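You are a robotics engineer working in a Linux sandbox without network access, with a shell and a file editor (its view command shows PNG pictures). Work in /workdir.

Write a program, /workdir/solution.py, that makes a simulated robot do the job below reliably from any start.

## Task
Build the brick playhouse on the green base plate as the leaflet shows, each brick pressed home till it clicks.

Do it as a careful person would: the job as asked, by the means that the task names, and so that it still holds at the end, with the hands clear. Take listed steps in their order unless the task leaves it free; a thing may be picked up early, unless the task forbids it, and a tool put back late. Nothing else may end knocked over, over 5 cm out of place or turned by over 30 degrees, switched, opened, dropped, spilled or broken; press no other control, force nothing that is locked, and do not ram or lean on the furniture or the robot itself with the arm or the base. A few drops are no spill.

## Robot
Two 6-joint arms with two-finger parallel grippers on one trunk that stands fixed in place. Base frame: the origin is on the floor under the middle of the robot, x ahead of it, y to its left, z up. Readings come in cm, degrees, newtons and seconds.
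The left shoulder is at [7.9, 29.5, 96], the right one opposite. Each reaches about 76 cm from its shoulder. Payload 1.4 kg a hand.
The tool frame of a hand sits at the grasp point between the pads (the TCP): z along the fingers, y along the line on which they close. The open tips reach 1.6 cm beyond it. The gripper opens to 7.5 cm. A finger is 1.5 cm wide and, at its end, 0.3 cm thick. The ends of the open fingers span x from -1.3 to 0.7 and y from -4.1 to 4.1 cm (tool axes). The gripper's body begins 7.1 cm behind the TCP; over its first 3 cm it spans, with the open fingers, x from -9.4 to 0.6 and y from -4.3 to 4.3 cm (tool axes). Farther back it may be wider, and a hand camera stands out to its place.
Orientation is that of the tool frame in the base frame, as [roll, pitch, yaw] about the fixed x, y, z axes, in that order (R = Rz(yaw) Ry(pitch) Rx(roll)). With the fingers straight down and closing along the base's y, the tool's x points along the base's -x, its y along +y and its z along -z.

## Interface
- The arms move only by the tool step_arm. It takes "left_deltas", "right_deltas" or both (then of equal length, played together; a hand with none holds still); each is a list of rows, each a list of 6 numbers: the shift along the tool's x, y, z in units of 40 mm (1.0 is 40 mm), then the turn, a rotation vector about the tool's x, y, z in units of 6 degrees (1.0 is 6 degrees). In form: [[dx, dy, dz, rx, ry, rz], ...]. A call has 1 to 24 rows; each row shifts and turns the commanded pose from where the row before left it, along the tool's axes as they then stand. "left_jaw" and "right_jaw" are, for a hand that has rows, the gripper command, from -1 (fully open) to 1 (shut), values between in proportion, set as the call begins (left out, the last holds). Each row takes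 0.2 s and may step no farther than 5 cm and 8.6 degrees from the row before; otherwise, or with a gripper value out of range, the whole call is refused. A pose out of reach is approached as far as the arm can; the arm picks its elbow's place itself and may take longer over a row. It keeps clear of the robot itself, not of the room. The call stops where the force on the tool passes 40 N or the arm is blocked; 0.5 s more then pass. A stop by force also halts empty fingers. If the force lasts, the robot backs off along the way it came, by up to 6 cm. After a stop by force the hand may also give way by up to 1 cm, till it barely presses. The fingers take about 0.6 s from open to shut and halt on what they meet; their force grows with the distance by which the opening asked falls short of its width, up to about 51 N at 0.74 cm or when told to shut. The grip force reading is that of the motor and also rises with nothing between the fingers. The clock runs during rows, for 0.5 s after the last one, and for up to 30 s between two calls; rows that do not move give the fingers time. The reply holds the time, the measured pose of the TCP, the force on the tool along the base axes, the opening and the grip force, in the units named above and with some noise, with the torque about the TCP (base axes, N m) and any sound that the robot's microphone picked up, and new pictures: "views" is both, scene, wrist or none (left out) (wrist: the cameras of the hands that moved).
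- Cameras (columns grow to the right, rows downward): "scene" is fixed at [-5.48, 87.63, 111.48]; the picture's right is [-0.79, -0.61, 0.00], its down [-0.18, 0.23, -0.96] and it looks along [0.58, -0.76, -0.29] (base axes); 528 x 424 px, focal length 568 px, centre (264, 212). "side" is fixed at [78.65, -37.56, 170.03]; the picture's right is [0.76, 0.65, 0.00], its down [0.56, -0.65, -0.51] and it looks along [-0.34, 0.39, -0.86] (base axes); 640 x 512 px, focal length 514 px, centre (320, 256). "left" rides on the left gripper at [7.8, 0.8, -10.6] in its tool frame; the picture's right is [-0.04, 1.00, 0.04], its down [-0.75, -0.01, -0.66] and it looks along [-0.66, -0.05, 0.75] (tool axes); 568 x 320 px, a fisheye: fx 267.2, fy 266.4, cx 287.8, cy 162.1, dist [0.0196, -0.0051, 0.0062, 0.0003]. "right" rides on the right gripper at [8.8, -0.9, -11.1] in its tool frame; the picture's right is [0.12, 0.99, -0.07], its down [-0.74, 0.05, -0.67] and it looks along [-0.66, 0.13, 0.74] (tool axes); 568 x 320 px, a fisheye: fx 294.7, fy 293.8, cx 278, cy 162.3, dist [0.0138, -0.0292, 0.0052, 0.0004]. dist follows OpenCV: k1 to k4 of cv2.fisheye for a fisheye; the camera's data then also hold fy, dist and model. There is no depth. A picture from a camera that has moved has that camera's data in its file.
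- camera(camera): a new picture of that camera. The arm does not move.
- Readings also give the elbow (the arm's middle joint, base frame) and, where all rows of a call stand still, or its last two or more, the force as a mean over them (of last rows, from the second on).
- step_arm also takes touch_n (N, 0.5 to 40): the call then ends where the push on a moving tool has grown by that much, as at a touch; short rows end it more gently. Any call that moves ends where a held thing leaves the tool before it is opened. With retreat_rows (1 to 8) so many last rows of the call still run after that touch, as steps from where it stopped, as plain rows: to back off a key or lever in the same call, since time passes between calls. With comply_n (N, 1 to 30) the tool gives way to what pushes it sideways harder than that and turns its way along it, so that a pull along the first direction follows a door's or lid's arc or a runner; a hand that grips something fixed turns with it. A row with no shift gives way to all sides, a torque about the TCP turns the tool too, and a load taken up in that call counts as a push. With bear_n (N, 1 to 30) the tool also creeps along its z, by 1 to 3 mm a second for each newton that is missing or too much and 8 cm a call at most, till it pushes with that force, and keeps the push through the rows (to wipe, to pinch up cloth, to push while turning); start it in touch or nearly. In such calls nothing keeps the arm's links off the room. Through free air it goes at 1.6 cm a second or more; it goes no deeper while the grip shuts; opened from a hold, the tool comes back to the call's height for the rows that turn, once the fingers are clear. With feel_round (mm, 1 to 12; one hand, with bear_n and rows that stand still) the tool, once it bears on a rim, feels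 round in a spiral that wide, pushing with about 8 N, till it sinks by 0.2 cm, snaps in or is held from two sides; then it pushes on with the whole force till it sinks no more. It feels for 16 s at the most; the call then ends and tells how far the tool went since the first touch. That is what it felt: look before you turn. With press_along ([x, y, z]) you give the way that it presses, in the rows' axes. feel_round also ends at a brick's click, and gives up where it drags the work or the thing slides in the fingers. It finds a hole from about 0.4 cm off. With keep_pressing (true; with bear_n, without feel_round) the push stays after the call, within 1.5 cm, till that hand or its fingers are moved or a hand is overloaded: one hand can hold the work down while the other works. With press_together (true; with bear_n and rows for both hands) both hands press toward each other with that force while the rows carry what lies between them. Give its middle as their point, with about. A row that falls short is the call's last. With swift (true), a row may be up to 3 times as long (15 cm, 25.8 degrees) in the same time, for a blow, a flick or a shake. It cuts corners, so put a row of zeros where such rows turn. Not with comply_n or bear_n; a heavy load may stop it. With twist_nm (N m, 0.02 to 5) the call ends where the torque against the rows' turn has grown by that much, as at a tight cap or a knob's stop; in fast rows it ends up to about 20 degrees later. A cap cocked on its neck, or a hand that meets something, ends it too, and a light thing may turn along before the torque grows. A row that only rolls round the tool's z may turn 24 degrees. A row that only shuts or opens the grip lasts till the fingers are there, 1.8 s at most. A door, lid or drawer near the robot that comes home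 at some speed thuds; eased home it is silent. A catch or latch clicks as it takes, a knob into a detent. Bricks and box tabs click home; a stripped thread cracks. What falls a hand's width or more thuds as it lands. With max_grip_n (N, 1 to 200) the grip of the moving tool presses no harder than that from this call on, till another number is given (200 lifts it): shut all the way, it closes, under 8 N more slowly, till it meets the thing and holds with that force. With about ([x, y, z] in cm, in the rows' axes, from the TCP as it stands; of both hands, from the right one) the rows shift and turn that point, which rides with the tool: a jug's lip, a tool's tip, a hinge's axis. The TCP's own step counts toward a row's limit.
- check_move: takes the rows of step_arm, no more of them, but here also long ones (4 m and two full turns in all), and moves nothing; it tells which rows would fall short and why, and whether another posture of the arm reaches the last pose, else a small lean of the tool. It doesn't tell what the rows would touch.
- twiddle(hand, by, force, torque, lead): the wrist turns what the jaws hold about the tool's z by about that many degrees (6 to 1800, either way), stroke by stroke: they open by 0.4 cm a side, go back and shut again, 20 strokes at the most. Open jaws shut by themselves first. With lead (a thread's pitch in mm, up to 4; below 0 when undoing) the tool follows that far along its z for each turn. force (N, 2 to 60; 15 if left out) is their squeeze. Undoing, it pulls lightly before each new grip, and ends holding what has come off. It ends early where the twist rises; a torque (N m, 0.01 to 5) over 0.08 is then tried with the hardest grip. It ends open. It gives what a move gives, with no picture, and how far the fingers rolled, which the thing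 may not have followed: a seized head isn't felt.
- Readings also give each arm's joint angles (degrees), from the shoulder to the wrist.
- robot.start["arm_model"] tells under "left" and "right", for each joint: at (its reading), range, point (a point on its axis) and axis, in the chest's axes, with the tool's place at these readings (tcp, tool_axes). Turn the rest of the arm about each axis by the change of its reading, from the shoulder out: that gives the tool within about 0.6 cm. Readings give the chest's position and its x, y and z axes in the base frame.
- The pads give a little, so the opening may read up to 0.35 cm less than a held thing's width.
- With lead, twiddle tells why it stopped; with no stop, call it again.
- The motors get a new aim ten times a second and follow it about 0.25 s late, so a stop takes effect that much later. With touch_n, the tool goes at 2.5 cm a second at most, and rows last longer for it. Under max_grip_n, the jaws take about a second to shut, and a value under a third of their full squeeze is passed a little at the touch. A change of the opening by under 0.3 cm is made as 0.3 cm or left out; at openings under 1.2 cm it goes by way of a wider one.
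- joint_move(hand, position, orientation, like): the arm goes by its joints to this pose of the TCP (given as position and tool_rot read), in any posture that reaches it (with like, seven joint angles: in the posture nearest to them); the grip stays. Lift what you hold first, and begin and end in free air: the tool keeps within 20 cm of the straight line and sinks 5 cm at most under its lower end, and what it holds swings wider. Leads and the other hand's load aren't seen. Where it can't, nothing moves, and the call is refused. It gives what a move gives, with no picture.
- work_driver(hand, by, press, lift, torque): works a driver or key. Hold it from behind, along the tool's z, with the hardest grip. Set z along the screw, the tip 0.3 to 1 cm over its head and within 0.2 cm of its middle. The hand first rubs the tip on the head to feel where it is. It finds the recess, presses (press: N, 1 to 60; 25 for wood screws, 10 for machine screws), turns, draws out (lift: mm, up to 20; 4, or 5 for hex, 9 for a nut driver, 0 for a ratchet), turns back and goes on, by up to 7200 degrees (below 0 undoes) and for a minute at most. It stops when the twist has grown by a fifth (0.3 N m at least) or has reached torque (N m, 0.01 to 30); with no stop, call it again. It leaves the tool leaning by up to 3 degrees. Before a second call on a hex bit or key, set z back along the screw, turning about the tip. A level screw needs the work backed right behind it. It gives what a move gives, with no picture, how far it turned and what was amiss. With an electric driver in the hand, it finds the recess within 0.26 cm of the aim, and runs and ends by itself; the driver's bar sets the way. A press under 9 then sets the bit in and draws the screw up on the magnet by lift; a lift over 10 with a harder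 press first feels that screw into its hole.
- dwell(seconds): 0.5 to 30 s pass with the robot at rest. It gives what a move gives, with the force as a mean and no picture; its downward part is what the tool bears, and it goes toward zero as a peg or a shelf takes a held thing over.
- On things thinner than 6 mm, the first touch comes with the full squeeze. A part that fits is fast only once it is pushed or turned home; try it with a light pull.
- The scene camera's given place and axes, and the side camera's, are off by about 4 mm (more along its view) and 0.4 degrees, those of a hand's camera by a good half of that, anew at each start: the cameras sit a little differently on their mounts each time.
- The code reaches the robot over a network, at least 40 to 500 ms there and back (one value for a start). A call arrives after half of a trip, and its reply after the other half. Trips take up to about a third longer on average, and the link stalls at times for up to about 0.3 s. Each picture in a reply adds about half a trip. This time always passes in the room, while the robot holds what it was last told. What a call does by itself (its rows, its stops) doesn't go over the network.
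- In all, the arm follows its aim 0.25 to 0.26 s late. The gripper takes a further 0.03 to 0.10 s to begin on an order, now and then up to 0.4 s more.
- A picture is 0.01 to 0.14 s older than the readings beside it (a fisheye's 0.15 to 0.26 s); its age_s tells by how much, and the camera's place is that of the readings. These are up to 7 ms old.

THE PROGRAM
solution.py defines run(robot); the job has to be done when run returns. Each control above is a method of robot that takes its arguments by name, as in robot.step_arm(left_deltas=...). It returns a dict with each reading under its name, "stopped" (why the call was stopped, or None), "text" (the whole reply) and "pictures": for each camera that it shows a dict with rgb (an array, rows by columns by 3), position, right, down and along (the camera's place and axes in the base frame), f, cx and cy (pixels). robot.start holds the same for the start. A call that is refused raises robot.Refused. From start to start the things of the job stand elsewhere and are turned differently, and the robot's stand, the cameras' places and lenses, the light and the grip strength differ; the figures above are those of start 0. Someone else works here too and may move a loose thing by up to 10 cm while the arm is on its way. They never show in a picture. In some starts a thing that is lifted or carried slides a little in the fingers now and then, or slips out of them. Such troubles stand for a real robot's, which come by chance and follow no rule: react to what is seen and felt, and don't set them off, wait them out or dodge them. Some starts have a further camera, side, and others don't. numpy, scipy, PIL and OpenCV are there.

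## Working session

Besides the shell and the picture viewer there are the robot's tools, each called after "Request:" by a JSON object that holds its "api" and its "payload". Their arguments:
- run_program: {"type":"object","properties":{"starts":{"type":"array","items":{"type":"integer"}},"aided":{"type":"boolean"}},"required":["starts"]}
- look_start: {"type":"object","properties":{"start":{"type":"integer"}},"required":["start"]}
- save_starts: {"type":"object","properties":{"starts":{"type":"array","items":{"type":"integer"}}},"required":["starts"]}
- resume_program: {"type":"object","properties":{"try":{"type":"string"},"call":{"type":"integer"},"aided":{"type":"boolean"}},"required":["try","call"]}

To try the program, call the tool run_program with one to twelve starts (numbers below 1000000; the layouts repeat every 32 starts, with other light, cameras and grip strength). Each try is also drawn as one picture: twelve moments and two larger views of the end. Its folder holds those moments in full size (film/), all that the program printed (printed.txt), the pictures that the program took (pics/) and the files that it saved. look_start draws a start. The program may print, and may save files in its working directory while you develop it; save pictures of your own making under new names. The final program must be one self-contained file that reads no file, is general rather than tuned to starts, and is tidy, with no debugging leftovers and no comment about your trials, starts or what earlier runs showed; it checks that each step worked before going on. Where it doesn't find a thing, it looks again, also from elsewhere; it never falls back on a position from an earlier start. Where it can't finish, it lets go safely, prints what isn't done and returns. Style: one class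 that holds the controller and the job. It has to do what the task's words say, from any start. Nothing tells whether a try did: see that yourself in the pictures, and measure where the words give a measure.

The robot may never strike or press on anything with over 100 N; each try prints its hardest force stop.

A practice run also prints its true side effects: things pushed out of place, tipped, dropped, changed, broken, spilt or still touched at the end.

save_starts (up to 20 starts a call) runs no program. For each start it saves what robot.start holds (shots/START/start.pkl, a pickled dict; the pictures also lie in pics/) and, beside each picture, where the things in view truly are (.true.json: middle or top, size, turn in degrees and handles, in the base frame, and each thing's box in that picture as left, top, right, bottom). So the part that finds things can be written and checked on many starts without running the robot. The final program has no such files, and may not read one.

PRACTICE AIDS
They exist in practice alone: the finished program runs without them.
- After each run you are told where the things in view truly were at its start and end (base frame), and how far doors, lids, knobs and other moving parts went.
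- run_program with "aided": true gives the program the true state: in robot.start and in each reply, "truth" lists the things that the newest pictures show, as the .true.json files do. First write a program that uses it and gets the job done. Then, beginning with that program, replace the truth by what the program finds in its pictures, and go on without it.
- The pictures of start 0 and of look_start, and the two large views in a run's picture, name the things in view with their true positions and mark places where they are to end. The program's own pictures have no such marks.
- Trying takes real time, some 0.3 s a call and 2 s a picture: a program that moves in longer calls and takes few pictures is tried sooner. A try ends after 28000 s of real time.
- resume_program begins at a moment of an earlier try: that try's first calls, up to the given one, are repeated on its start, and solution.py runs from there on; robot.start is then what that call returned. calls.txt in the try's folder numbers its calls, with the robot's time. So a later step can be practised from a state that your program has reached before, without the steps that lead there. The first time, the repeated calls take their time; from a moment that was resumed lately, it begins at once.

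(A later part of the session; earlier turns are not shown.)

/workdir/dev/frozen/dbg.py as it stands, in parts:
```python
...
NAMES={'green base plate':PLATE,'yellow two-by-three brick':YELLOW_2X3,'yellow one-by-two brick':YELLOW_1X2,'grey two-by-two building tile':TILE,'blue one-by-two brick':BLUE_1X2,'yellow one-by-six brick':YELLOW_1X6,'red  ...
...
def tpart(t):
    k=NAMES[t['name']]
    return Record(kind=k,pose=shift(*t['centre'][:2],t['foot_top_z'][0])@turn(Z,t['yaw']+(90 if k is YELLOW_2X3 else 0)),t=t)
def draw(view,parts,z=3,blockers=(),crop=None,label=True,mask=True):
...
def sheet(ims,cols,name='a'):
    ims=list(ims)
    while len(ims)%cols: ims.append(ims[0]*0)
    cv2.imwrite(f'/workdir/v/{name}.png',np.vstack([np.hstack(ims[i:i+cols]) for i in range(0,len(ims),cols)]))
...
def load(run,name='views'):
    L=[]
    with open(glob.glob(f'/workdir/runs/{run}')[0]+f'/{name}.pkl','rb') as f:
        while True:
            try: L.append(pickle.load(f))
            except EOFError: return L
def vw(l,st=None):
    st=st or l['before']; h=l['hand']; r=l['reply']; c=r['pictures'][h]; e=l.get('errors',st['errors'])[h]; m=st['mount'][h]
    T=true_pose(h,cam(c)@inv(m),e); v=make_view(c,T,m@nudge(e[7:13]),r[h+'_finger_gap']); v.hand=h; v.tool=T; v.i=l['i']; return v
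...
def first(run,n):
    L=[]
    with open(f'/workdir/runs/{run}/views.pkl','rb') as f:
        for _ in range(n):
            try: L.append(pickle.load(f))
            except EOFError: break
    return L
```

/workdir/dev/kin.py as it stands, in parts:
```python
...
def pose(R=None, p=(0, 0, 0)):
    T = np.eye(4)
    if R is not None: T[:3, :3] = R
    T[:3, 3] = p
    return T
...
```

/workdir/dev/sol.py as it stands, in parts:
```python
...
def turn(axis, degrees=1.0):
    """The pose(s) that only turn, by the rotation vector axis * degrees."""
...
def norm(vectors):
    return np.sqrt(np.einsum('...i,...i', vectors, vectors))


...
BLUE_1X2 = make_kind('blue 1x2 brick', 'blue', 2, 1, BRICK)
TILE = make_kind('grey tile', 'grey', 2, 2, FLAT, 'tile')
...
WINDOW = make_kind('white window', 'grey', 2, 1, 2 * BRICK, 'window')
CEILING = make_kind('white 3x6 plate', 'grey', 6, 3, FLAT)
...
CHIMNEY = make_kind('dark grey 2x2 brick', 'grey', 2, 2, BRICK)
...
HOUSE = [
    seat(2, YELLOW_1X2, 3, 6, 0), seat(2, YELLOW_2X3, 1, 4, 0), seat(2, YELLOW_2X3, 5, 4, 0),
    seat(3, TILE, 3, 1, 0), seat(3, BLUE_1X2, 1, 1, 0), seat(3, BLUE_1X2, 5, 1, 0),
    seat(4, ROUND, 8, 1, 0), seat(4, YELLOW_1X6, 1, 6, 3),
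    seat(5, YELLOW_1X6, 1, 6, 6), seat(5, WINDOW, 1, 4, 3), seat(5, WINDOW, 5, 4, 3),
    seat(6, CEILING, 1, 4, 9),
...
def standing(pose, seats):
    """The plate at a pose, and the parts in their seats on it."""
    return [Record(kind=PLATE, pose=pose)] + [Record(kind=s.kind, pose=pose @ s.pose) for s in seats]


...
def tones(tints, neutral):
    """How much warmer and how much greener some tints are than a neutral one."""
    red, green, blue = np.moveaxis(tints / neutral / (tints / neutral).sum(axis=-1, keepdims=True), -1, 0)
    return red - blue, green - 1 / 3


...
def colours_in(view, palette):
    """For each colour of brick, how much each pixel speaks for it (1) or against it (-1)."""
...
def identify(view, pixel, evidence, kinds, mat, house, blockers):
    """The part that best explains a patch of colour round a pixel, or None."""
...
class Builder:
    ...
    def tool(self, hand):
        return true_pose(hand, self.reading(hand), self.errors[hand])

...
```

Request:
{"api": "run_program", "payload": {"starts": [192,200,211,206,201,202,207,216,217,222,195,197], "aided": true}}

```text
start 192: the program ran to its end; ended at 1235 s after 613 calls; force stops 0; side effects: none; picture: runs/030_start192/film.png
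truly, at the start (base frame, cm): green base plate middle [50.9, 14.0, 75.4], turned 3.0 degrees; yellow two-by-three brick middle [57.6, 41.1, 76.1], turned 176.0 degrees; yellow two-by-three brick middle [47.8, 47.4, 76.1], turned -63.0 degrees; yellow one-by-two brick middle [61.5, 24.8, 76.1], turned 116.0 degrees; grey two-by-two building tile middle [58.7, -17.5, 75.2], turned 94.0 degrees; blue one-by-two brick middle [50.7, 53.2, 76.1], turned -179.0 degrees; blue one-by-two brick middle [40.3, 53.0, 76.1], turned -67.0 degrees; yellow one-by-six brick middle [40.9, -20.6, 76.1], turned 94.0 degrees; red round brick middle [56.9, -32.8, 75.2], turned 162.0 degrees; yellow one-by-six brick middle [40.5, -5.0, 76.1], turned 65.0 degrees; white one-by-two window frame middle [40.5, 43.1, 77.0], turned -112.0 degrees; white one-by-two window frame middle [35.8, 17.5, 76.1], turned 80.0 degrees; white three-by-six building plate middle [39.8, 28.9, 75.4], turned -103.0 degrees; yellow two-by-three brick middle [47.7, -16.0, 76.1], turned 30.0 degrees; orange two-by-three sloped brick middle [52.7, -4.2, 76.1], turned 142.0 degrees; orange two-by-three sloped brick middle [33.0, -17.9, 75.2], turned -165.0 degrees
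truly, at the end (base frame, cm): green base plate middle [45.8, 10.6, 75.4], turned 67.0 degrees; yellow two-by-three brick middle [44.2, 13.0, 76.7], turned -23.0 degrees; yellow two-by-three brick middle [41.7, 7.1, 76.7], turned 157.0 degrees; yellow one-by-two brick middle [41.5, 10.7, 76.7], turned 67.0 degrees; grey two-by-two building tile middle [48.1, 7.9, 75.8], turned 67.0 degrees; blue one-by-two brick middle [50.1, 10.5, 76.7], turned 67.0 degrees; blue one-by-two brick middle [47.6, 4.6, 76.7], turned -113.0 degrees; yellow one-by-six brick middle [41.5, 10.7, 80.5], turned 67.0 degrees; red round brick middle [51.2, 15.3, 76.7], turned -23.0 degrees; yellow one-by-six brick middle [41.5, 10.7, 78.6], turned 67.0 degrees; white one-by-two window frame middle [43.2, 6.5, 79.6], turned -113.0 degrees; white one-by-two window frame middle [45.6, 12.4, 79.6], turned 67.0 degrees; white three-by-six building plate middle [42.9, 10.1, 81.8], turned 67.0 degrees; yellow two-by-three brick middle [42.9, 10.1, 83.1], turned -23.0 degrees; orange two-by-three sloped brick middle [44.2, 13.0, 83.1], turned 67.0 degrees; orange two-by-three sloped brick middle [42.3, 8.6, 85.0], turned -113.0 degrees
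built 18

start 200: the program ran to its end; ended at 1328 s after 643 calls; force stops 1, the hardest at 40 N; side effects: none; picture: runs/030_start200/film.png
truly, at the start (base frame, cm): green base plate middle [52.8, 3.3, 76.0], turned -110.0 degrees; yellow two-by-three brick middle [59.3, -27.3, 76.6], turned -109.0 degrees; yellow two-by-three brick middle [59.2, 32.8, 76.6], turned 144.0 degrees; yellow one-by-two brick middle [54.9, 44.6, 76.6], turned -66.0 degrees; grey two-by-two building tile middle [35.0, -15.7, 75.4], turned -110.0 degrees; blue one-by-two brick middle [45.7, 53.8, 75.7], turned 37.0 degrees; blue one-by-two brick middle [37.0, 24.9, 75.7], turned 6.0 degrees; yellow one-by-six brick middle [34.3, -19.9, 76.4], turned 179.0 degrees; red round brick middle [54.6, -41.0, 75.7], turned -128.0 degrees; yellow one-by-six brick middle [46.6, -11.7, 76.6], turned -11.0 degrees; white one-by-two window frame middle [45.5, 36.5, 77.6], turned -78.0 degrees; white one-by-two window frame middle [41.3, 11.3, 77.6], turned -18.0 degrees; white three-by-six building plate middle [50.4, 25.2, 76.0], turned 81.0 degrees; yellow two-by-three brick middle [41.5, -29.7, 76.6], turned -111.0 degrees; orange two-by-three sloped brick middle [58.5, -10.9, 76.6], turned 42.0 degrees; orange two-by-three sloped brick middle [57.7, 40.2, 76.6], turned 125.0 degrees
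truly, at the end (base frame, cm): green base plate middle [48.1, 5.7, 76.0], turned -112.0 degrees; yellow two-by-three brick middle [46.5, 8.1, 77.3], turned 158.0 degrees; yellow two-by-three brick middle [45.2, 5.2, 83.7], turned -22.0 degrees; yellow one-by-two brick middle [43.8, 5.8, 77.3], turned 68.0 degrees; grey two-by-two building tile middle [50.4, 3.0, 76.4], turned -22.0 degrees; blue one-by-two brick middle [50.0, -0.2, 77.3], turned 68.0 degrees; blue one-by-two brick middle [52.4, 5.7, 77.3], turned 67.0 degrees; yellow one-by-six brick middle [43.8, 5.8, 79.2], turned 68.0 degrees; red round brick middle [53.5, 10.4, 77.3], turned -112.0 degrees; yellow one-by-six brick middle [43.8, 5.8, 81.1], turned 68.0 degrees; white one-by-two window frame middle [47.9, 7.5, 80.1], turned -113.0 degrees; white one-by-two window frame middle [45.5, 1.6, 80.1], turned 68.0 degrees; white three-by-six building plate middle [45.2, 5.2, 82.4], turned -112.0 degrees; yellow two-by-three brick middle [44.0, 2.2, 77.3], turned -22.0 degrees; orange two-by-three sloped brick middle [45.8, 6.7, 85.6], turned 68.0 degrees; orange two-by-three sloped brick middle [44.0, 2.2, 83.7], turned -112.0 degrees
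built 18

start 211: the program ran to its end; ended at 1362 s after 619 calls; force stops 0; side effects: none; picture: runs/030_start211/film.png
truly, at the start (base frame, cm): green base plate middle [40.8, 8.7, 75.0], turned 157.0 degrees; yellow two-by-three brick middle [55.3, 22.8, 75.6], turned 110.0 degrees; yellow two-by-three brick middle [48.3, 38.3, 75.6], turned -83.0 degrees; yellow one-by-two brick middle [29.0, 49.0, 75.6], turned -31.0 degrees; grey two-by-two building tile middle [53.9, -24.2, 74.7], turned 86.0 degrees; blue one-by-two brick middle [36.2, 44.9, 75.6], turned -109.0 degrees; blue one-by-two brick middle [36.1, 31.1, 75.6], turned -113.0 degrees; yellow one-by-six brick middle [32.7, -23.4, 74.3], turned 120.0 degrees; red round brick middle [30.5, 23.8, 75.6], turned -177.0 degrees; yellow one-by-six brick middle [39.9, -12.5, 75.6], turned 24.0 degrees; white one-by-two window frame middle [30.4, 39.8, 76.6], turned 106.0 degrees; white one-by-two window frame middle [26.6, 32.0, 74.3], turned -108.0 degrees; white three-by-six building plate middle [45.5, 27.5, 75.0], turned -133.0 degrees; yellow two-by-three brick middle [32.0, -13.9, 75.1], turned -53.0 degrees; orange two-by-three sloped brick middle [47.1, 48.4, 75.6], turned -28.0 degrees; orange two-by-three sloped brick middle [55.2, -3.9, 75.6], turned 113.0 degrees
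truly, at the end (base frame, cm): green base plate middle [38.3, 9.0, 75.0], turned 166.0 degrees; yellow two-by-three brick middle [39.3, 6.3, 82.6], turned -104.0 degrees; yellow two-by-three brick middle [42.4, 5.5, 76.2], turned -104.0 degrees; yellow one-by-two brick middle [38.9, 4.7, 76.2], turned -14.0 degrees; grey two-by-two building tile middle [40.7, 11.7, 75.4], turned -14.0 degrees; blue one-by-two brick middle [37.8, 13.3, 76.2], turned 166.0 degrees; blue one-by-two brick middle [44.0, 11.7, 76.2], turned 166.0 degrees; yellow one-by-six brick middle [38.9, 4.7, 80.1], turned -14.0 degrees; red round brick middle [32.9, 13.7, 76.2], turned -104.0 degrees; yellow one-by-six brick middle [38.9, 4.7, 78.2], turned -14.0 degrees; white one-by-two window frame middle [42.8, 7.0, 79.1], turned 166.0 degrees; white one-by-two window frame middle [36.6, 8.6, 79.1], turned 166.0 degrees; white three-by-six building plate middle [39.3, 6.3, 81.4], turned 166.0 degrees; yellow two-by-three brick middle [36.2, 7.1, 76.2], turned 76.0 degrees; orange two-by-three sloped brick middle [42.4, 5.5, 82.6], turned -14.0 degrees; orange two-by-three sloped brick middle [37.7, 6.7, 84.6], turned 166.0 degrees
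built 18

start 206: the program ran to its end; ended at 1124 s after 486 calls; force stops 0; side effects: none; picture: runs/030_start206/film.png
truly, at the start (base frame, cm): green base plate middle [41.0, 1.6, 75.1], turned 168.0 degrees; yellow two-by-three brick middle [42.9, 42.6, 75.7], turned 112.0 degrees; yellow two-by-three brick middle [40.7, -16.0, 75.7], turned -138.0 degrees; yellow one-by-two brick middle [33.4, 48.1, 74.8], turned -144.0 degrees; grey two-by-two building tile middle [44.1, -42.2, 74.5], turned -125.0 degrees; blue one-by-two brick middle [37.8, 49.6, 74.8], turned -89.0 degrees; blue one-by-two brick middle [54.5, 14.8, 75.7], turned -126.0 degrees; yellow one-by-six brick middle [51.9, -23.9, 75.7], turned -94.0 degrees; red round brick middle [32.2, -29.9, 75.7], turned 95.0 degrees; yellow one-by-six brick middle [35.1, -16.7, 75.7], turned -123.0 degrees; white one-by-two window frame middle [25.9, 35.9, 76.7], turned 67.0 degrees; white one-by-two window frame middle [28.8, 17.3, 76.7], turned 76.0 degrees; white three-by-six building plate middle [37.6, 20.1, 75.1], turned 133.0 degrees; yellow two-by-three brick middle [46.4, -28.8, 75.7], turned -65.0 degrees; orange two-by-three sloped brick middle [35.0, 32.3, 75.7], turned 136.0 degrees; orange two-by-three sloped brick middle [46.8, 21.6, 75.7], turned 172.0 degrees
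truly, at the end (base frame, cm): green base plate middle [40.4, 1.3, 75.1], turned 168.0 degrees; yellow two-by-three brick middle [36.2, 4.6, 76.4], turned 78.0 degrees; yellow two-by-three brick middle [39.3, 4.0, 82.8], turned -102.0 degrees; yellow one-by-two brick middle [39.6, 5.5, 76.4], turned -12.0 degrees; grey two-by-two building tile middle [38.2, -1.5, 75.5], turned -12.0 degrees; blue one-by-two brick middle [41.1, -3.0, 76.4], turned 168.0 degrees; blue one-by-two brick middle [34.9, -1.6, 76.4], turned -12.0 degrees; yellow one-by-six brick middle [39.6, 5.5, 78.3], turned 168.0 degrees; red round brick middle [46.0, -3.2, 76.4], turned 168.0 degrees; yellow one-by-six brick middle [39.6, 5.5, 80.2], turned 168.0 degrees; white one-by-two window frame middle [42.1, 1.8, 79.3], turned -12.0 degrees; white one-by-two window frame middle [35.9, 3.1, 79.3], turned -12.0 degrees; white three-by-six building plate middle [39.3, 4.0, 81.5], turned 168.0 degrees; yellow two-by-three brick middle [42.4, 3.3, 76.4], turned -102.0 degrees; orange two-by-three sloped brick middle [36.2, 4.6, 82.8], turned 168.0 degrees; orange two-by-three sloped brick middle [37.8, 4.3, 84.7], turned 168.0 degrees
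built 18

start 201: the program ran to its end; ended at 1172 s after 525 calls; force stops 1, the hardest at 40 N; side effects: none; picture: runs/030_start201/film.png
truly, at the start (base frame, cm): green base plate middle [54.0, 6.8, 74.8], turned -91.0 degrees; yellow two-by-three brick middle [50.9, 40.0, 75.5], turned -8.0 degrees; yellow two-by-three brick middle [48.7, 31.6, 75.5], turned -67.0 degrees; yellow one-by-two brick middle [39.7, 40.3, 75.5], turned -6.0 degrees; grey two-by-two building tile middle [29.2, -16.6, 73.7], turned 84.0 degrees; blue one-by-two brick middle [39.6, 43.6, 75.5], turned -171.0 degrees; blue one-by-two brick middle [39.6, 15.3, 75.5], turned -57.0 degrees; yellow one-by-six brick middle [36.8, -28.0, 75.5], turned 91.0 degrees; red round brick middle [42.6, -21.3, 75.5], turned 74.0 degrees; yellow one-by-six brick middle [39.7, -13.2, 75.5], turned -23.0 degrees; white one-by-two window frame middle [30.5, 33.5, 75.5], turned 59.0 degrees; white one-by-two window frame middle [51.7, 18.6, 76.4], turned 15.0 degrees; white three-by-six building plate middle [43.2, 22.9, 74.8], turned -67.0 degrees; yellow two-by-three brick middle [52.2, -14.6, 75.5], turned 19.0 degrees; orange two-by-three sloped brick middle [51.1, -29.7, 75.5], turned 111.0 degrees; orange two-by-three sloped brick middle [47.4, -43.5, 74.6], turned -47.0 degrees
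truly, at the end (base frame, cm): green base plate middle [44.5, 1.2, 74.8], turned -128.0 degrees; yellow two-by-three brick middle [39.7, -1.0, 76.1], turned 142.0 degrees; yellow two-by-three brick middle [43.6, 4.0, 76.1], turned -38.0 degrees; yellow one-by-two brick middle [40.4, 2.5, 76.1], turned 52.0 degrees; grey two-by-two building tile middle [46.0, -2.0, 75.3], turned -38.0 degrees; blue one-by-two brick middle [44.7, -5.0, 76.1], turned -128.0 degrees; blue one-by-two brick middle [48.6, 0.0, 76.1], turned 52.0 degrees; yellow one-by-six brick middle [40.4, 2.5, 78.1], turned 52.0 degrees; red round brick middle [51.0, 4.3, 76.1], turned -38.0 degrees; yellow one-by-six brick middle [40.4, 2.5, 80.0], turned 52.0 degrees; white one-by-two window frame middle [44.9, 3.0, 79.0], turned 52.0 degrees; white one-by-two window frame middle [40.9, -2.0, 79.0], turned 52.0 degrees; white three-by-six building plate middle [41.6, 1.5, 81.3], turned 52.0 degrees; yellow two-by-three brick middle [41.6, 1.5, 82.5], turned -38.0 degrees; orange two-by-three sloped brick middle [40.6, 0.2, 84.5], turned -128.0 degrees; orange two-by-three sloped brick middle [42.6, 2.8, 84.5], turned 52.0 degrees
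built 18

start 202: the program ran to its end; ended at 1323 s after 623 calls; force stops 0; side effects: none; picture: runs/030_start202/film.png
truly, at the start (base frame, cm): green base plate middle [51.2, 3.1, 74.7], turned -97.0 degrees; yellow two-by-three brick middle [50.7, 39.9, 75.3], turned 160.0 degrees; yellow two-by-three brick middle [49.0, 32.3, 75.3], turned 94.0 degrees; yellow one-by-two brick middle [33.6, 40.6, 75.3], turned 141.0 degrees; grey two-by-two building tile middle [53.8, -35.7, 74.4], turned 49.0 degrees; blue one-by-two brick middle [44.2, 37.3, 75.3], turned -120.0 degrees; blue one-by-two brick middle [31.7, 23.8, 75.3], turned 50.0 degrees; yellow one-by-six brick middle [42.8, -26.5, 75.3], turned -67.0 degrees; red round brick middle [36.4, -36.4, 75.3], turned 107.0 degrees; yellow one-by-six brick middle [34.4, -15.6, 75.3], turned 115.0 degrees; white one-by-two window frame middle [34.4, 32.9, 76.3], turned 161.0 degrees; white one-by-two window frame middle [33.5, 16.7, 76.3], turned -124.0 degrees; white three-by-six building plate middle [43.5, 21.2, 74.7], turned 99.0 degrees; yellow two-by-three brick middle [52.7, -17.0, 75.3], turned 151.0 degrees; orange two-by-three sloped brick middle [50.7, -28.7, 75.3], turned -162.0 degrees; orange two-by-three sloped brick middle [52.5, -48.0, 74.4], turned -138.0 degrees
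truly, at the end (base frame, cm): green base plate middle [44.3, 0.5, 74.7], turned -116.0 degrees; yellow two-by-three brick middle [40.0, -2.7, 75.9], turned -26.0 degrees; yellow two-by-three brick middle [42.9, 3.0, 75.9], turned 154.0 degrees; yellow one-by-two brick middle [40.0, 0.9, 75.9], turned 64.0 degrees; grey two-by-two building tile middle [46.5, -2.3, 75.1], turned -26.0 degrees; blue one-by-two brick middle [45.8, -5.5, 75.9], turned -116.0 degrees; blue one-by-two brick middle [48.6, 0.2, 75.9], turned 64.0 degrees; yellow one-by-six brick middle [40.0, 0.9, 79.8], turned -116.0 degrees; red round brick middle [50.0, 4.9, 75.9], turned -116.0 degrees; yellow one-by-six brick middle [40.0, 0.9, 77.9], turned -116.0 degrees; white one-by-two window frame middle [44.3, 2.3, 78.8], turned 64.0 degrees; white one-by-two window frame middle [41.5, -3.4, 78.8], turned -116.0 degrees; white three-by-six building plate middle [41.4, 0.2, 81.1], turned -116.0 degrees; yellow two-by-three brick middle [41.4, 0.2, 82.3], turned 154.0 degrees; orange two-by-three sloped brick middle [40.7, -1.3, 84.3], turned -116.0 degrees; orange two-by-three sloped brick middle [42.1, 1.6, 84.3], turned 64.0 degrees
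built 18

start 207: the program ran to its end; ended at 1520 s after 687 calls; force stops 1, the hardest at 41 N; side effects: none; picture: runs/030_start207/film.png
truly, at the start (base frame, cm): green base plate middle [46.2, -1.3, 75.0], turned -13.0 degrees; yellow two-by-three brick middle [52.9, 33.2, 75.3], turned 148.0 degrees; yellow two-by-three brick middle [35.1, 18.3, 75.6], turned 152.0 degrees; yellow one-by-two brick middle [39.5, -12.8, 75.6], turned 44.0 degrees; grey two-by-two building tile middle [56.8, -42.4, 74.8], turned -20.0 degrees; blue one-by-two brick middle [42.9, 31.2, 75.6], turned 17.0 degrees; blue one-by-two brick middle [49.1, 25.4, 75.6], turned -137.0 degrees; yellow one-by-six brick middle [33.7, -46.6, 75.6], turned 9.0 degrees; red round brick middle [55.3, -24.6, 75.6], turned 170.0 degrees; yellow one-by-six brick middle [38.0, -29.6, 75.6], turned -172.0 degrees; white one-by-two window frame middle [31.5, 24.4, 75.7], turned -32.0 degrees; white one-by-two window frame middle [58.2, -5.3, 76.6], turned 128.0 degrees; white three-by-six building plate middle [33.7, 7.7, 75.0], turned -69.0 degrees; yellow two-by-three brick middle [44.7, 18.5, 75.6], turned 113.0 degrees; orange two-by-three sloped brick middle [31.7, -26.3, 75.5], turned -84.0 degrees; orange two-by-three sloped brick middle [32.5, -38.7, 75.6], turned 27.0 degrees
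truly, at the end (base frame, cm): green base plate middle [44.6, -1.0, 75.0], turned -12.0 degrees; yellow two-by-three brick middle [46.7, 1.0, 76.3], turned 78.0 degrees; yellow two-by-three brick middle [43.5, 1.7, 82.7], turned 78.0 degrees; yellow one-by-two brick middle [43.9, 3.2, 76.3], turned 168.0 degrees; grey two-by-two building tile middle [42.3, -3.9, 75.9], turned 78.0 degrees; blue one-by-two brick middle [45.3, -5.3, 76.3], turned -12.0 degrees; blue one-by-two brick middle [39.1, -4.0, 76.3], turned 168.0 degrees; yellow one-by-six brick middle [43.9, 3.2, 80.1], turned -12.0 degrees; red round brick middle [50.2, -5.5, 76.3], turned 78.0 degrees; yellow one-by-six brick middle [43.9, 3.2, 78.2], turned 168.0 degrees; white one-by-two window frame middle [40.1, 0.7, 79.2], turned -12.0 degrees; white one-by-two window frame middle [46.3, -0.6, 79.1], turned -12.0 degrees; white three-by-six building plate middle [43.5, 1.7, 81.4], turned 168.0 degrees; yellow two-by-three brick middle [40.4, 2.3, 76.3], turned 78.0 degrees; orange two-by-three sloped brick middle [42.0, 2.0, 84.6], turned 168.0 degrees; orange two-by-three sloped brick middle [46.7, 1.0, 82.7], turned -12.0 degrees
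built 18

start 216: the program ran to its end; ended at 1496 s after 625 calls; force stops 1, the hardest at 41 N; side effects: none; picture: runs/030_start216/film.png
truly, at the start (base frame, cm): green base plate middle [42.6, 5.8, 75.1], turned -84.0 degrees; yellow two-by-three brick middle [26.6, 48.1, 74.9], turned -103.0 degrees; yellow two-by-three brick middle [46.6, 47.8, 75.4], turned -116.0 degrees; yellow one-by-two brick middle [37.0, 50.2, 74.9], turned -118.0 degrees; grey two-by-two building tile middle [23.1, -18.4, 74.0], turned 35.0 degrees; blue one-by-two brick middle [39.9, 39.2, 75.8], turned 165.0 degrees; blue one-by-two brick middle [41.9, 26.2, 75.8], turned -174.0 degrees; yellow one-by-six brick middle [43.7, -31.6, 75.8], turned 151.0 degrees; red round brick middle [43.1, -19.3, 75.8], turned 169.0 degrees; yellow one-by-six brick middle [32.9, -12.3, 75.8], turned -95.0 degrees; white one-by-two window frame middle [28.7, 35.4, 76.7], turned -145.0 degrees; white one-by-two window frame middle [24.9, 30.3, 75.8], turned 72.0 degrees; white three-by-six building plate middle [27.5, 8.9, 75.1], turned 69.0 degrees; yellow two-by-three brick middle [23.2, -29.2, 75.3], turned 81.0 degrees; orange two-by-three sloped brick middle [23.4, -12.5, 75.4], turned 108.0 degrees; orange two-by-three sloped brick middle [32.6, -27.3, 75.8], turned -33.0 degrees
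truly, at the end (base frame, cm): green base plate middle [42.5, 5.2, 75.1], turned -85.0 degrees; yellow two-by-three brick middle [40.5, 0.3, 76.4], turned -175.0 degrees; yellow two-by-three brick middle [39.9, 6.6, 76.4], turned -175.0 degrees; yellow one-by-two brick middle [38.6, 3.3, 76.4], turned 95.0 degrees; grey two-by-two building tile middle [45.8, 3.9, 75.6], turned -85.0 degrees; blue one-by-two brick middle [46.2, 7.3, 76.8], turned 94.0 degrees; blue one-by-two brick middle [46.8, 0.8, 76.4], turned 95.0 degrees; yellow one-by-six brick middle [38.6, 3.3, 80.3], turned -85.0 degrees; red round brick middle [45.1, 11.9, 76.4], turned -175.0 degrees; yellow one-by-six brick middle [38.6, 3.3, 78.3], turned -85.0 degrees; white one-by-two window frame middle [42.1, 0.4, 79.3], turned -85.0 degrees; white one-by-two window frame middle [41.5, 6.8, 79.3], turned 95.0 degrees; white three-by-six building plate middle [40.2, 3.5, 81.5], turned -85.0 degrees; yellow two-by-three brick middle [40.2, 3.5, 82.8], turned 5.0 degrees; orange two-by-three sloped brick middle [40.3, 1.9, 84.7], turned -85.0 degrees; orange two-by-three sloped brick middle [39.9, 6.6, 82.8], turned 95.0 degrees
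built 18

start 217: the program ran to its end; ended at 558 s after 217 calls; force stops 0; side effects: the hand isn't clear of playhouse; picture: runs/030_start217/film.png
truly, at the start (base frame, cm): green base plate middle [45.7, 1.4, 75.3], turned 98.0 degrees; yellow two-by-three brick middle [27.8, 31.0, 75.9], turned -75.0 degrees; yellow two-by-three brick middle [41.1, 12.9, 75.9], turned 83.0 degrees; yellow one-by-two brick middle [26.3, -7.0, 75.9], turned -91.0 degrees; grey two-by-two building tile middle [37.6, -22.6, 75.1], turned -139.0 degrees; blue one-by-two brick middle [27.3, 45.5, 75.0], turned -27.0 degrees; blue one-by-two brick middle [34.4, 37.1, 75.9], turned -132.0 degrees; yellow one-by-six brick middle [31.8, -28.0, 75.9], turned -75.0 degrees; red round brick middle [29.0, -1.4, 75.9], turned 140.0 degrees; yellow one-by-six brick middle [25.4, -22.1, 75.9], turned 21.0 degrees; white one-by-two window frame middle [35.9, 25.0, 76.9], turned -165.0 degrees; white one-by-two window frame middle [33.2, 11.7, 76.9], turned 54.0 degrees; white three-by-six building plate middle [21.2, 7.4, 74.4], turned -96.0 degrees; yellow two-by-three brick middle [25.6, -45.9, 75.5], turned 27.0 degrees; orange two-by-three sloped brick middle [46.2, -17.3, 75.9], turned 167.0 degrees; orange two-by-three sloped brick middle [40.3, -38.6, 75.9], turned -2.0 degrees
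truly, at the end (base frame, cm): green base plate middle [45.6, 1.3, 75.3], turned 98.0 degrees; yellow two-by-three brick middle [43.0, 2.6, 76.6], turned -172.0 degrees; yellow two-by-three brick middle [41.1, 12.9, 75.9], turned 83.0 degrees; yellow one-by-two brick middle [41.9, -0.8, 76.6], turned -82.0 degrees; grey two-by-two building tile middle [48.7, 0.1, 76.1], turned 98.0 degrees; blue one-by-two brick middle [27.3, 45.5, 75.0], turned -27.0 degrees; blue one-by-two brick middle [34.4, 37.1, 75.9], turned -132.0 degrees; yellow one-by-six brick middle [31.8, -28.0, 75.9], turned -75.0 degrees; red round brick middle [29.0, -1.4, 75.9], turned 140.0 degrees; yellow one-by-six brick middle [25.4, -22.1, 75.9], turned 21.0 degrees; white one-by-two window frame middle [35.9, 25.0, 76.9], turned -165.0 degrees; white one-by-two window frame middle [33.2, 11.7, 76.9], turned 54.0 degrees; white three-by-six building plate middle [21.2, 7.4, 74.4], turned -96.0 degrees; yellow two-by-three brick middle [43.9, -3.8, 76.6], turned 8.0 degrees; orange two-by-three sloped brick middle [46.2, -17.3, 75.9], turned 167.0 degrees; orange two-by-three sloped brick middle [40.3, -38.6, 75.9], turned -2.0 degrees
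built 3

start 222: the program ran to its end; ended at 1701 s after 833 calls; force stops 0; side effects: none; picture: runs/030_start222/film.png
truly, at the start (base frame, cm): green base plate middle [55.4, 6.4, 74.8], turned -85.0 degrees; yellow two-by-three brick middle [60.1, -19.6, 75.4], turned -163.0 degrees; yellow two-by-three brick middle [61.7, -8.3, 75.4], turned -27.0 degrees; yellow one-by-two brick middle [56.5, 57.7, 74.5], turned -118.0 degrees; grey two-by-two building tile middle [41.8, -32.7, 74.2], turned -85.0 degrees; blue one-by-two brick middle [50.4, 57.4, 74.5], turned -92.0 degrees; blue one-by-two brick middle [41.6, 10.9, 75.4], turned -30.0 degrees; yellow one-by-six brick middle [43.9, -18.0, 75.4], turned 140.0 degrees; red round brick middle [40.0, -25.1, 75.4], turned -128.0 degrees; yellow one-by-six brick middle [40.8, -3.8, 75.4], turned -69.0 degrees; white one-by-two window frame middle [48.3, 36.8, 76.4], turned 164.0 degrees; white one-by-two window frame middle [47.1, 20.6, 76.4], turned -88.0 degrees; white three-by-six building plate middle [52.3, 29.1, 74.8], turned 86.0 degrees; yellow two-by-three brick middle [60.8, 35.1, 75.4], turned -132.0 degrees; orange two-by-three sloped brick middle [63.6, 44.3, 75.4], turned 29.0 degrees; orange two-by-three sloped brick middle [50.5, -33.9, 75.1], turned 152.0 degrees
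truly, at the end (base frame, cm): green base plate middle [47.5, 5.3, 74.8], turned -96.0 degrees; yellow two-by-three brick middle [45.3, 7.2, 76.0], turned -6.0 degrees; yellow two-by-three brick middle [44.9, 4.0, 82.4], turned -6.0 degrees; yellow one-by-two brick middle [43.3, 4.2, 76.0], turned 84.0 degrees; grey two-by-two building tile middle [50.5, 3.4, 75.2], turned 174.0 degrees; blue one-by-two brick middle [51.7, 6.4, 76.0], turned -96.0 degrees; blue one-by-two brick middle [50.9, 0.1, 76.0], turned -97.0 degrees; yellow one-by-six brick middle [43.3, 4.2, 79.9], turned -96.0 degrees; red round brick middle [51.4, 11.3, 76.0], turned -96.0 degrees; yellow one-by-six brick middle [43.3, 4.2, 78.0], turned -96.0 degrees; white one-by-two window frame middle [46.9, 7.0, 78.9], turned 84.0 degrees; white one-by-two window frame middle [46.2, 0.6, 78.9], turned -96.0 degrees; white three-by-six building plate middle [44.9, 4.0, 81.2], turned -96.0 degrees; yellow two-by-three brick middle [44.6, 0.8, 76.0], turned 174.0 degrees; orange two-by-three sloped brick middle [45.1, 5.6, 84.4], turned 84.0 degrees; orange two-by-three sloped brick middle [44.7, 2.4, 84.4], turned -96.0 degrees
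built 18

start 195: the program ran to its end; ended at 1220 s after 594 calls; force stops 0; side effects: none; picture: runs/030_start195/film.png
truly, at the start (base frame, cm): green base plate middle [44.7, -2.7, 74.4], turned -179.0 degrees; yellow two-by-three brick middle [21.0, 21.5, 74.7], turned 163.0 degrees; yellow two-by-three brick middle [37.5, 19.3, 75.1], turned 32.0 degrees; yellow one-by-two brick middle [36.5, 37.7, 74.2], turned -21.0 degrees; grey two-by-two building tile middle [44.1, -33.8, 74.2], turned 125.0 degrees; blue one-by-two brick middle [36.1, 28.3, 75.1], turned 62.0 degrees; blue one-by-two brick middle [28.5, -4.3, 75.1], turned 95.0 degrees; yellow one-by-six brick middle [21.1, -44.2, 75.1], turned -133.0 degrees; red round brick middle [27.8, 2.4, 75.1], turned -170.0 degrees; yellow one-by-six brick middle [30.3, -26.2, 75.1], turned 72.0 degrees; white one-by-two window frame middle [21.7, 31.8, 75.1], turned 96.0 degrees; white one-by-two window frame middle [22.6, -22.4, 76.0], turned -36.0 degrees; white three-by-six building plate middle [24.9, -14.3, 74.4], turned 27.0 degrees; yellow two-by-three brick middle [32.3, -59.6, 74.2], turned -52.0 degrees; orange two-by-three sloped brick middle [43.6, -25.2, 75.1], turned -35.0 degrees; orange two-by-three sloped brick middle [18.1, -35.9, 74.6], turned 86.0 degrees
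truly, at the end (base frame, cm): green base plate middle [44.6, -2.8, 74.4], turned -179.0 degrees; yellow two-by-three brick middle [42.9, -0.5, 82.1], turned 91.0 degrees; yellow two-by-three brick middle [46.1, -0.4, 75.7], turned 91.0 degrees; yellow one-by-two brick middle [42.9, 1.2, 75.7], turned -179.0 degrees; grey two-by-two building tile middle [43.0, -6.0, 74.9], turned -179.0 degrees; blue one-by-two brick middle [46.3, -6.8, 75.7], turned -179.0 degrees; blue one-by-two brick middle [39.9, -6.9, 75.7], turned 1.0 degrees; yellow one-by-six brick middle [42.9, 1.2, 79.6], turned 1.0 degrees; red round brick middle [51.0, -5.8, 75.7], turned -179.0 degrees; yellow one-by-six brick middle [42.9, 1.2, 77.6], turned 1.0 degrees; white one-by-two window frame middle [39.7, -2.1, 78.6], turned 1.0 degrees; white one-by-two window frame middle [46.1, -2.0, 78.6], turned -179.0 degrees; white three-by-six building plate middle [42.9, -0.4, 80.8], turned 1.0 degrees; yellow two-by-three brick middle [39.7, -0.5, 75.7], turned 91.0 degrees; orange two-by-three sloped brick middle [46.1, -0.4, 82.1], turned 1.0 degrees; orange two-by-three sloped brick middle [18.1, -36.0, 74.2], turned 86.0 degrees
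built 16

start 197: the program ran to its end; ended at 1078 s after 510 calls; force stops 0; side effects: none; picture: runs/030_start197/film.png
truly, at the start (base frame, cm): green base plate middle [42.1, 5.0, 74.7], turned -90.0 degrees; yellow two-by-three brick middle [45.8, 40.3, 75.4], turned -121.0 degrees; yellow two-by-three brick middle [30.4, -4.9, 75.4], turned 169.0 degrees; yellow one-by-two brick middle [40.2, 42.9, 75.4], turned -54.0 degrees; grey two-by-two building tile middle [50.1, -22.4, 74.5], turned -177.0 degrees; blue one-by-two brick middle [30.0, 38.8, 75.4], turned 171.0 degrees; blue one-by-two brick middle [32.2, 8.4, 75.4], turned 154.0 degrees; yellow one-by-six brick middle [30.1, -36.1, 75.4], turned 7.0 degrees; red round brick middle [26.6, -25.5, 75.4], turned 116.0 degrees; yellow one-by-six brick middle [31.0, -13.8, 75.4], turned 82.0 degrees; white one-by-two window frame middle [30.9, 31.3, 76.3], turned 91.0 degrees; white one-by-two window frame middle [45.4, -10.0, 76.3], turned 35.0 degrees; white three-by-six building plate middle [35.0, 22.5, 74.7], turned 82.0 degrees; yellow two-by-three brick middle [38.6, -47.4, 74.5], turned 88.0 degrees; orange two-by-three sloped brick middle [26.8, -11.5, 75.4], turned 171.0 degrees; orange two-by-three sloped brick middle [44.5, -36.1, 75.4], turned -54.0 degrees
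truly, at the end (base frame, cm): green base plate middle [41.7, 5.4, 74.7], turned -92.0 degrees; yellow two-by-three brick middle [39.2, 0.6, 76.0], turned 178.0 degrees; yellow two-by-three brick middle [39.3, 3.8, 82.4], turned 178.0 degrees; yellow one-by-two brick middle [37.7, 3.9, 76.0], turned 88.0 degrees; grey two-by-two building tile middle [44.9, 3.7, 75.2], turned 89.0 degrees; blue one-by-two brick middle [45.8, 6.9, 76.0], turned 88.0 degrees; blue one-by-two brick middle [45.6, 0.5, 76.0], turned 88.0 degrees; yellow one-by-six brick middle [37.7, 3.9, 79.9], turned 88.0 degrees; red round brick middle [45.1, 11.7, 76.0], turned -92.0 degrees; yellow one-by-six brick middle [37.7, 3.9, 77.9], turned 88.0 degrees; white one-by-two window frame middle [41.0, 7.0, 78.9], turned 88.0 degrees; white one-by-two window frame middle [40.8, 0.6, 78.9], turned 88.0 degrees; white three-by-six building plate middle [39.3, 3.8, 81.1], turned 88.0 degrees; yellow two-by-three brick middle [39.4, 7.0, 76.0], turned 178.0 degrees; orange two-by-three sloped brick middle [39.3, 5.4, 84.3], turned 88.0 degrees; orange two-by-three sloped brick middle [39.4, 7.0, 82.4], turned 88.0 degrees
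built 18
```

```bash
cd /workdir; ls runs/030_start207 | grep -v state | tr '\n' ' '; cat > dev/chk <<'E'
#!/usr/bin/env python3
"""chk runglob: from aided truth, when does a brick that is counted as built not sit home"""
import sys; sys.path.insert(0,'/workdir/dev')
from dbg import *
import os
for d in sorted(glob.glob(f'/workdir/runs/{sys.argv[1]}')):
    r=os.path.basename(d); bad={}; ev=[]
    for l in load(r):
        T=l['reply'].get('truth',[]); P=[t for t in T if 'base' in t['name']]
        if not P or l['plate'] is None: continue
        P=tpart(P[0]).pose; P=P@turn(Z,180*(P[:3,0]@l['plate'][:3,0]<0))
        n=l['before']['built']-(0 if l['before']['held'] else 1)
        for k,s in enumerate(HOUSE[:max(n,0)]):
            c=(P@s.pose)[:3,3]; m=[tpart(t).pose[:3,3]-c for t in T if NAMES[t['name']] is s.kind]; m=[x for x in m if norm(x)<1.2]
            if m:
                b=m[0][2]>.17 and l['reply']['truth'][0]['foot_top_z'][1]-l['reply']['truth'][0]['foot_top_z'][0]<1.25
                if b!=bad.get(k,False): ev.append('%d%s@%d(n%d)'%(k,'UP%.1f'%m[0][2] if b else 'ok',l['call'],n))
                bad[k]=b
    print(r[:3],r.split('start')[1],'BAD %s'%[k for k in bad if bad[k]] if any(bad.values()) else 'fine',*ev[:12])
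E
chmod +x dev/chk; dev/chk '030*'; dev/chk '02[456]*' | grep -v 'fine$'; ./sm '030*'
```

```text
calls.pkl calls.txt film film.png log.txt pics printed.txt solution.py views.pkl 030 192 fine
030 195 fine
030 197 fine
030 200 fine
030 201 fine
030 202 fine
030 206 fine
030 207 fine 3UP0.4@193(n4) 3ok@221(n5) 3UP0.3@642(n16) 3ok@646(n16)
030 211 fine
030 216 BAD [5] 5UP0.4@246(n6)
030 217 fine
030 222 fine
## 030_start192 {'grey tile': 1}
3@131:p?p?pDp...Ech1 <grey tile is not where it was>
[613|156] END built 18 t 1234.9 cpu 73 MB 460
## 030_start195 {}
0@47:p?##?##?p.......Ech1 <yellow 1x2 brick is not where it was|right arm was stopped: out of reach>  16@562:p?p?????????? <orange slope is not where it was|there is no way to grip orange slope|there is no way to bring orange slope to its seat|EXC KeyboardInterrupt()>
[594|175] END built 16 t 1220.3 cpu 89 MB 532
## 030_start197 {'white window': 1}
15@401:p...........E!ch1  17@459:pDp................cE
[510|169] END built 18 t 1078.1 cpu 74 MB 449
## 030_start200 {'grey tile': -1}
11@428:p..Ec#h1
[643|170] END built 18 t 1327.6 cpu 77 MB 440
## 030_start201 {}
0@46:pD?S <base plate has not come along>  11@358:p..Ec#h1
[525|142] END built 18 t 1171.9 cpu 65 MB 461
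## 030_start202 {'grey tile': 1}
3@114:p.....EWch1  17@530:pDp?p...!.Ech1 <dark grey 2x2 brick is not where it was>
[623|167] END built 18 t 1322.5 cpu 78 MB 433
## 030_start206 {'white window': 1}
3@115:p...EWch1
[486|141] END built 18 t 1124.2 cpu 62 MB 487
## 030_start207 {}
2@96:p....Eh3  3@135:p..E#h5  10@334:p?pDpDp......E!ch1 <white window is not where it was>  16@579:pDpDp...Ech1
[687|189] END built 18 t 1519.9 cpu 85 MB 476
## 030_start211 {}
3@111:pDp....EWch1  4@165:p............................c.Ech1  8@278:pDpDp...cE  10@365:pDpDp...cE
[619|181] END built 18 t 1361.7 cpu 88 MB 538
## 030_start216 {'yellow 1x6 brick': 1}
5@184:p...E#h5  15@498:pDp................Ech1
[625|171] END built 18 t 1495.3 cpu 84 MB 496
## 030_start217 {}
3@119:p..E?p?p?p?p?p?p?p?p?p?? <grey tile has not clicked|grey tile is not where it was|dark grey 2x2 brick is not where it was|white window is not where it was|EXC KeyboardInterrupt()>
[217|72] END built 3 t 557.9 cpu 53 MB 525
## 030_start222 {'orange slope': -1}
0@114:p?pDp..cE <pictures of yellow 1x2 brick do not agree>  3@253:pDp...EWh1  5@337:p...........E?.........E <blue 1x2 brick does not go onto its studs>
[833|215] END built 18 t 1701.0 cpu 96 MB 453
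```

```bash
cd /workdir; ./lg 030_start207 | sed -n '/=== 3/,/=== 4/p' | cut -c1-170; ./lg 030_start216 | sed -n '/=== 5/,/=== 6/p' | cut -c1-170;  ./lg 030_start217 | sed -n '/=== 3/,$p' | cut -c1-150 | head -22; cd dev; ./pv 030_start217:38,39,40 z=2.2 c=180,10,190,170 house; cp ../v/a.png ../v/b.png
```

```text
[135|44] === 3 grey tile t 310.4 cpu 24 min 11.0
[135|44] pick grey tile [ 56.16 -42.33 74.63] lean 0 sc .84
[141|45] grip right sc .85 slant 0 miss [-.14 .16 -.06] {'right': .0, 'left': .01}
[146|47] seat [-.29 -.24 2.56] aside [ .08 -.27] rot [-.3 -.2 -.6] Fz .4
[149|48] seat [ .03 -.01 .21] aside [ .04 -. ] rot [ .1 -.2 .5] Fz 4.2
[150|48] engaged True [] slant 0
[154|49] off .14 [-.21 -.11 .29] right slant 0
[160|50] off .19 [-.24 -.15 .29] right slant 0
[165|51] off .26 [-.28 -.2 .29] right slant 0
[171|52] off .28 [-.31 -.21 .29] right slant 0
 !! stopped  18 (right hand): the force on the tool passed its limit at 41 N (the readings are from after the stop);=M 
[177|53] off .08 [-.09 .07 .3 ] right slant 0
[184|54] off .08 [-.1 .08 .3 ] right slant 0
[184|54] HOME [] 5
[184|54] === 4 blue 1x2 brick t 407.1 cpu 27 min 14.7
[184|52] === 5 blue 1x2 brick t 458.7 cpu 36 min 14.4
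[184|52] pick blue 1x2 brick [39.37 39.29 75.76] lean 0 sc .87
[191|53] grip left sc .89 slant 0 miss [ .04 .06 -.04] {'left': -.28, 'right': .14}
[196|55] seat [-.35 -.13 2.62] aside [-.26 -.38] rot [. 1.9 .2] Fz .8
[201|56] seat [-.08 -.04 -.3 ] aside [ .17 -.05] rot [ .5 -.2 -.2] Fz 1.5
[202|57] seat [-.14 -.06 -.32] aside [ .16 -.11] rot [-.1 -.2 .6] Fz 1.1
[202|57] engaged True [] slant 2
[206|58] off .08 [-.04 .21 .24] left slant 0
[211|59] off .12 [-.05 .23 .23] left slant 0
[216|60] off .18 [-.07 .31 .27] left slant 0
[224|61] off .17 [-.08 .28 .22] left slant 0
[230|62] off .19 [-.07 .32 .32] left slant 0
 !! stopped  19 (left hand): the force on the tool passed its limit at 41 N (the readings are from after the stop);=M 
[236|63] off .05 [-.03 .12 .33] left slant 0
[236|63] HOME [] 5
[236|63] === 6 red round brick t 569.9 cpu 40 min 18.3
[119|40] === 3 grey tile t 282.1 cpu 26 min 9.3
[119|40] pick grey tile [ 36.34 -22.05 75.86] lean 0 sc .82
[129|41] grip right sc .85 slant 0 miss [ .08 .02 -.15] {'left': -.29, 'right': -.22}
[134|43] seat [-.2 -.48 2.51] aside [-.61 -.26] rot [ .4 -.2 .1] Fz -.7
[136|44] seat [-.04 -.03 .25] aside [ .03 -.05] rot [ .1 -. .1] Fz 3.6
[137|44] engaged True [] slant 0
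[141|45] off .46 [-.36 -.2 .31] right slant 0
[147|46] off .45 [-.32 -.26 .23] right slant 0
[153|47] off .47 [-.32 -.26 .25] right slant 0
step 3: the grey tile has not clicked; trying again
[155|48] pick grey tile [47.88 -.26 76.75] lean 0 sc .84
step 3: the grey tile is not where it was; trying again
[165|52] pick dark grey 2x2 brick [45.44 4.13 77.35] lean 89 sc .63
step 3: the dark grey 2x2 brick is not where it was; trying again
[168|53] pick grey tile [48.07 -.38 76.67] lean 1 sc .85
step 3: the grey tile is not where it was; trying again
[173|55] pick grey tile [48.01 -.53 76.68] lean 1 sc .85
step 3: the grey tile is not where it was; trying again
[185|60] pick white window [44.51 4.94 77.36] lean 20 sc .62
step 3: the white window is not where it was; trying again
[191|63] pick dark grey 2x2 brick [45.41 3.55 76.94] lean 93 sc .55
step 3: the dark grey 2x2 brick is not where it was; trying again
```

```bash
cd /workdir/dev; ./pv 030_start217:43,44,48 030_start216:52,53,55 z=2.2 c=180,0,195,180 house after
```

```text
(no output)
```

View /workdir/v/a.png

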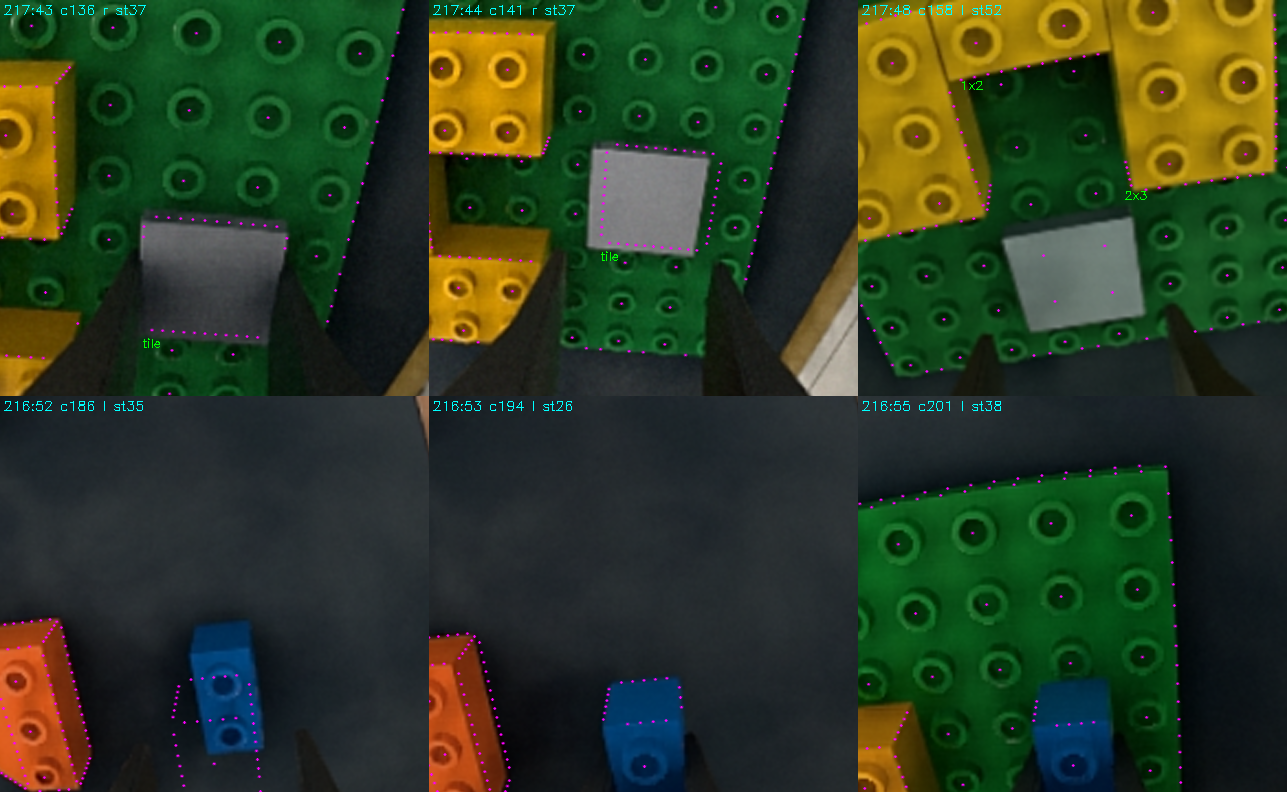

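```bash
cd /workdir/dev; sed -n '/=== 5/,/=== 6/p' ../runs/030_start216/log.txt | grep 'held sc'; cat > /tmp/t4.py <<'E'
import sys; sys.path.insert(0,'/workdir/dev')
from dbg import *
L=first('030_start217',50); l=L[48]; st=l['before']; v=vw(l); house=standing(l['plate'],HOUSE[:3]); mat=st['mat']
print([(p['kind'],p['pose'][:3,3].round(1),round(p['score'],2)) for p in st['loose'] if norm(p['pose'][:2,3]-l['plate'][:2,3])<12], l['plate'][:3,3], mat.pose[2,3])
print([(p['kind'],p['pose'][:3,3].round(1),round(p['score'],2)) for p in L[49]['before']['loose'] if norm(p['pose'][:2,3]-l['plate'][:2,3])<12])
col=colours_in(v,st['palette'][l['hand']]); px=(278,125)
W,G=tones(v.tint,st['palette'][l['hand']].tint); print(W[125,278],G[125,278],col['grey'][125,278])
p=identify(v,px,{'grey':col['grey']*v.open},[TILE,WINDOW,CEILING,CHIMNEY],mat,house,house); print(p and (p.kind.name,p.pose[:3,3],p.score,p.seen))
ims=[draw(v,[p] if p else [],1.1),cv2.resize(cv2.cvtColor(((col['grey']+1)*127).astype('u1'),8),None,fx=1.1,fy=1.1)]
L=first('030_start216',57)
for i in (53,55):
    l=L[i]; v=vw(l); h=L[i+1]['before']['held']; print(h['pose'][:3,3]); ims.append(draw(v,[Record(kind=BLUE_1X2,pose=v.tool@h['pose'])],2.2,crop=(140,90,284.1,160)))
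print([i.shape for i in ims]); sheet(ims,2)
E
python /tmp/t4.py
```

```text
[194|54]   held sc 0.75 [-0.08  0.02 -0.01 -0.   -0.46  0.01] gap 1.48
[196|55]   held sc 0.75 [-0.27 -0.09  0.59 -0.    2.42  0.  ] gap 1.45
[201|56]   held sc 0.75 [ 0.    0.   -0.02  0.    0.01 -0.  ] gap 1.45
[202|57]   held sc 0.75 [ 0.01  0.   -0.01  0.   -0.01 -0.  ] gap 1.45
[('grey tile', array([47.9, -0.3, 76.4]), np.float64(0.84))] [44.65  0.69 75.78] 75.46108305687707
[]
0.03639251 -0.006327331 1.0
('grey tile', array([47.74, -0.5 , 76.77]), np.float64(0.8539802100576519), np.float64(0.5217391304347826))
[-0.03  0.02  1.99]
[-0.3  -0.06  2.57]
[(352, 625, 3), (352, 625, 3), (352, 625, 3), (352, 625, 3)]
```

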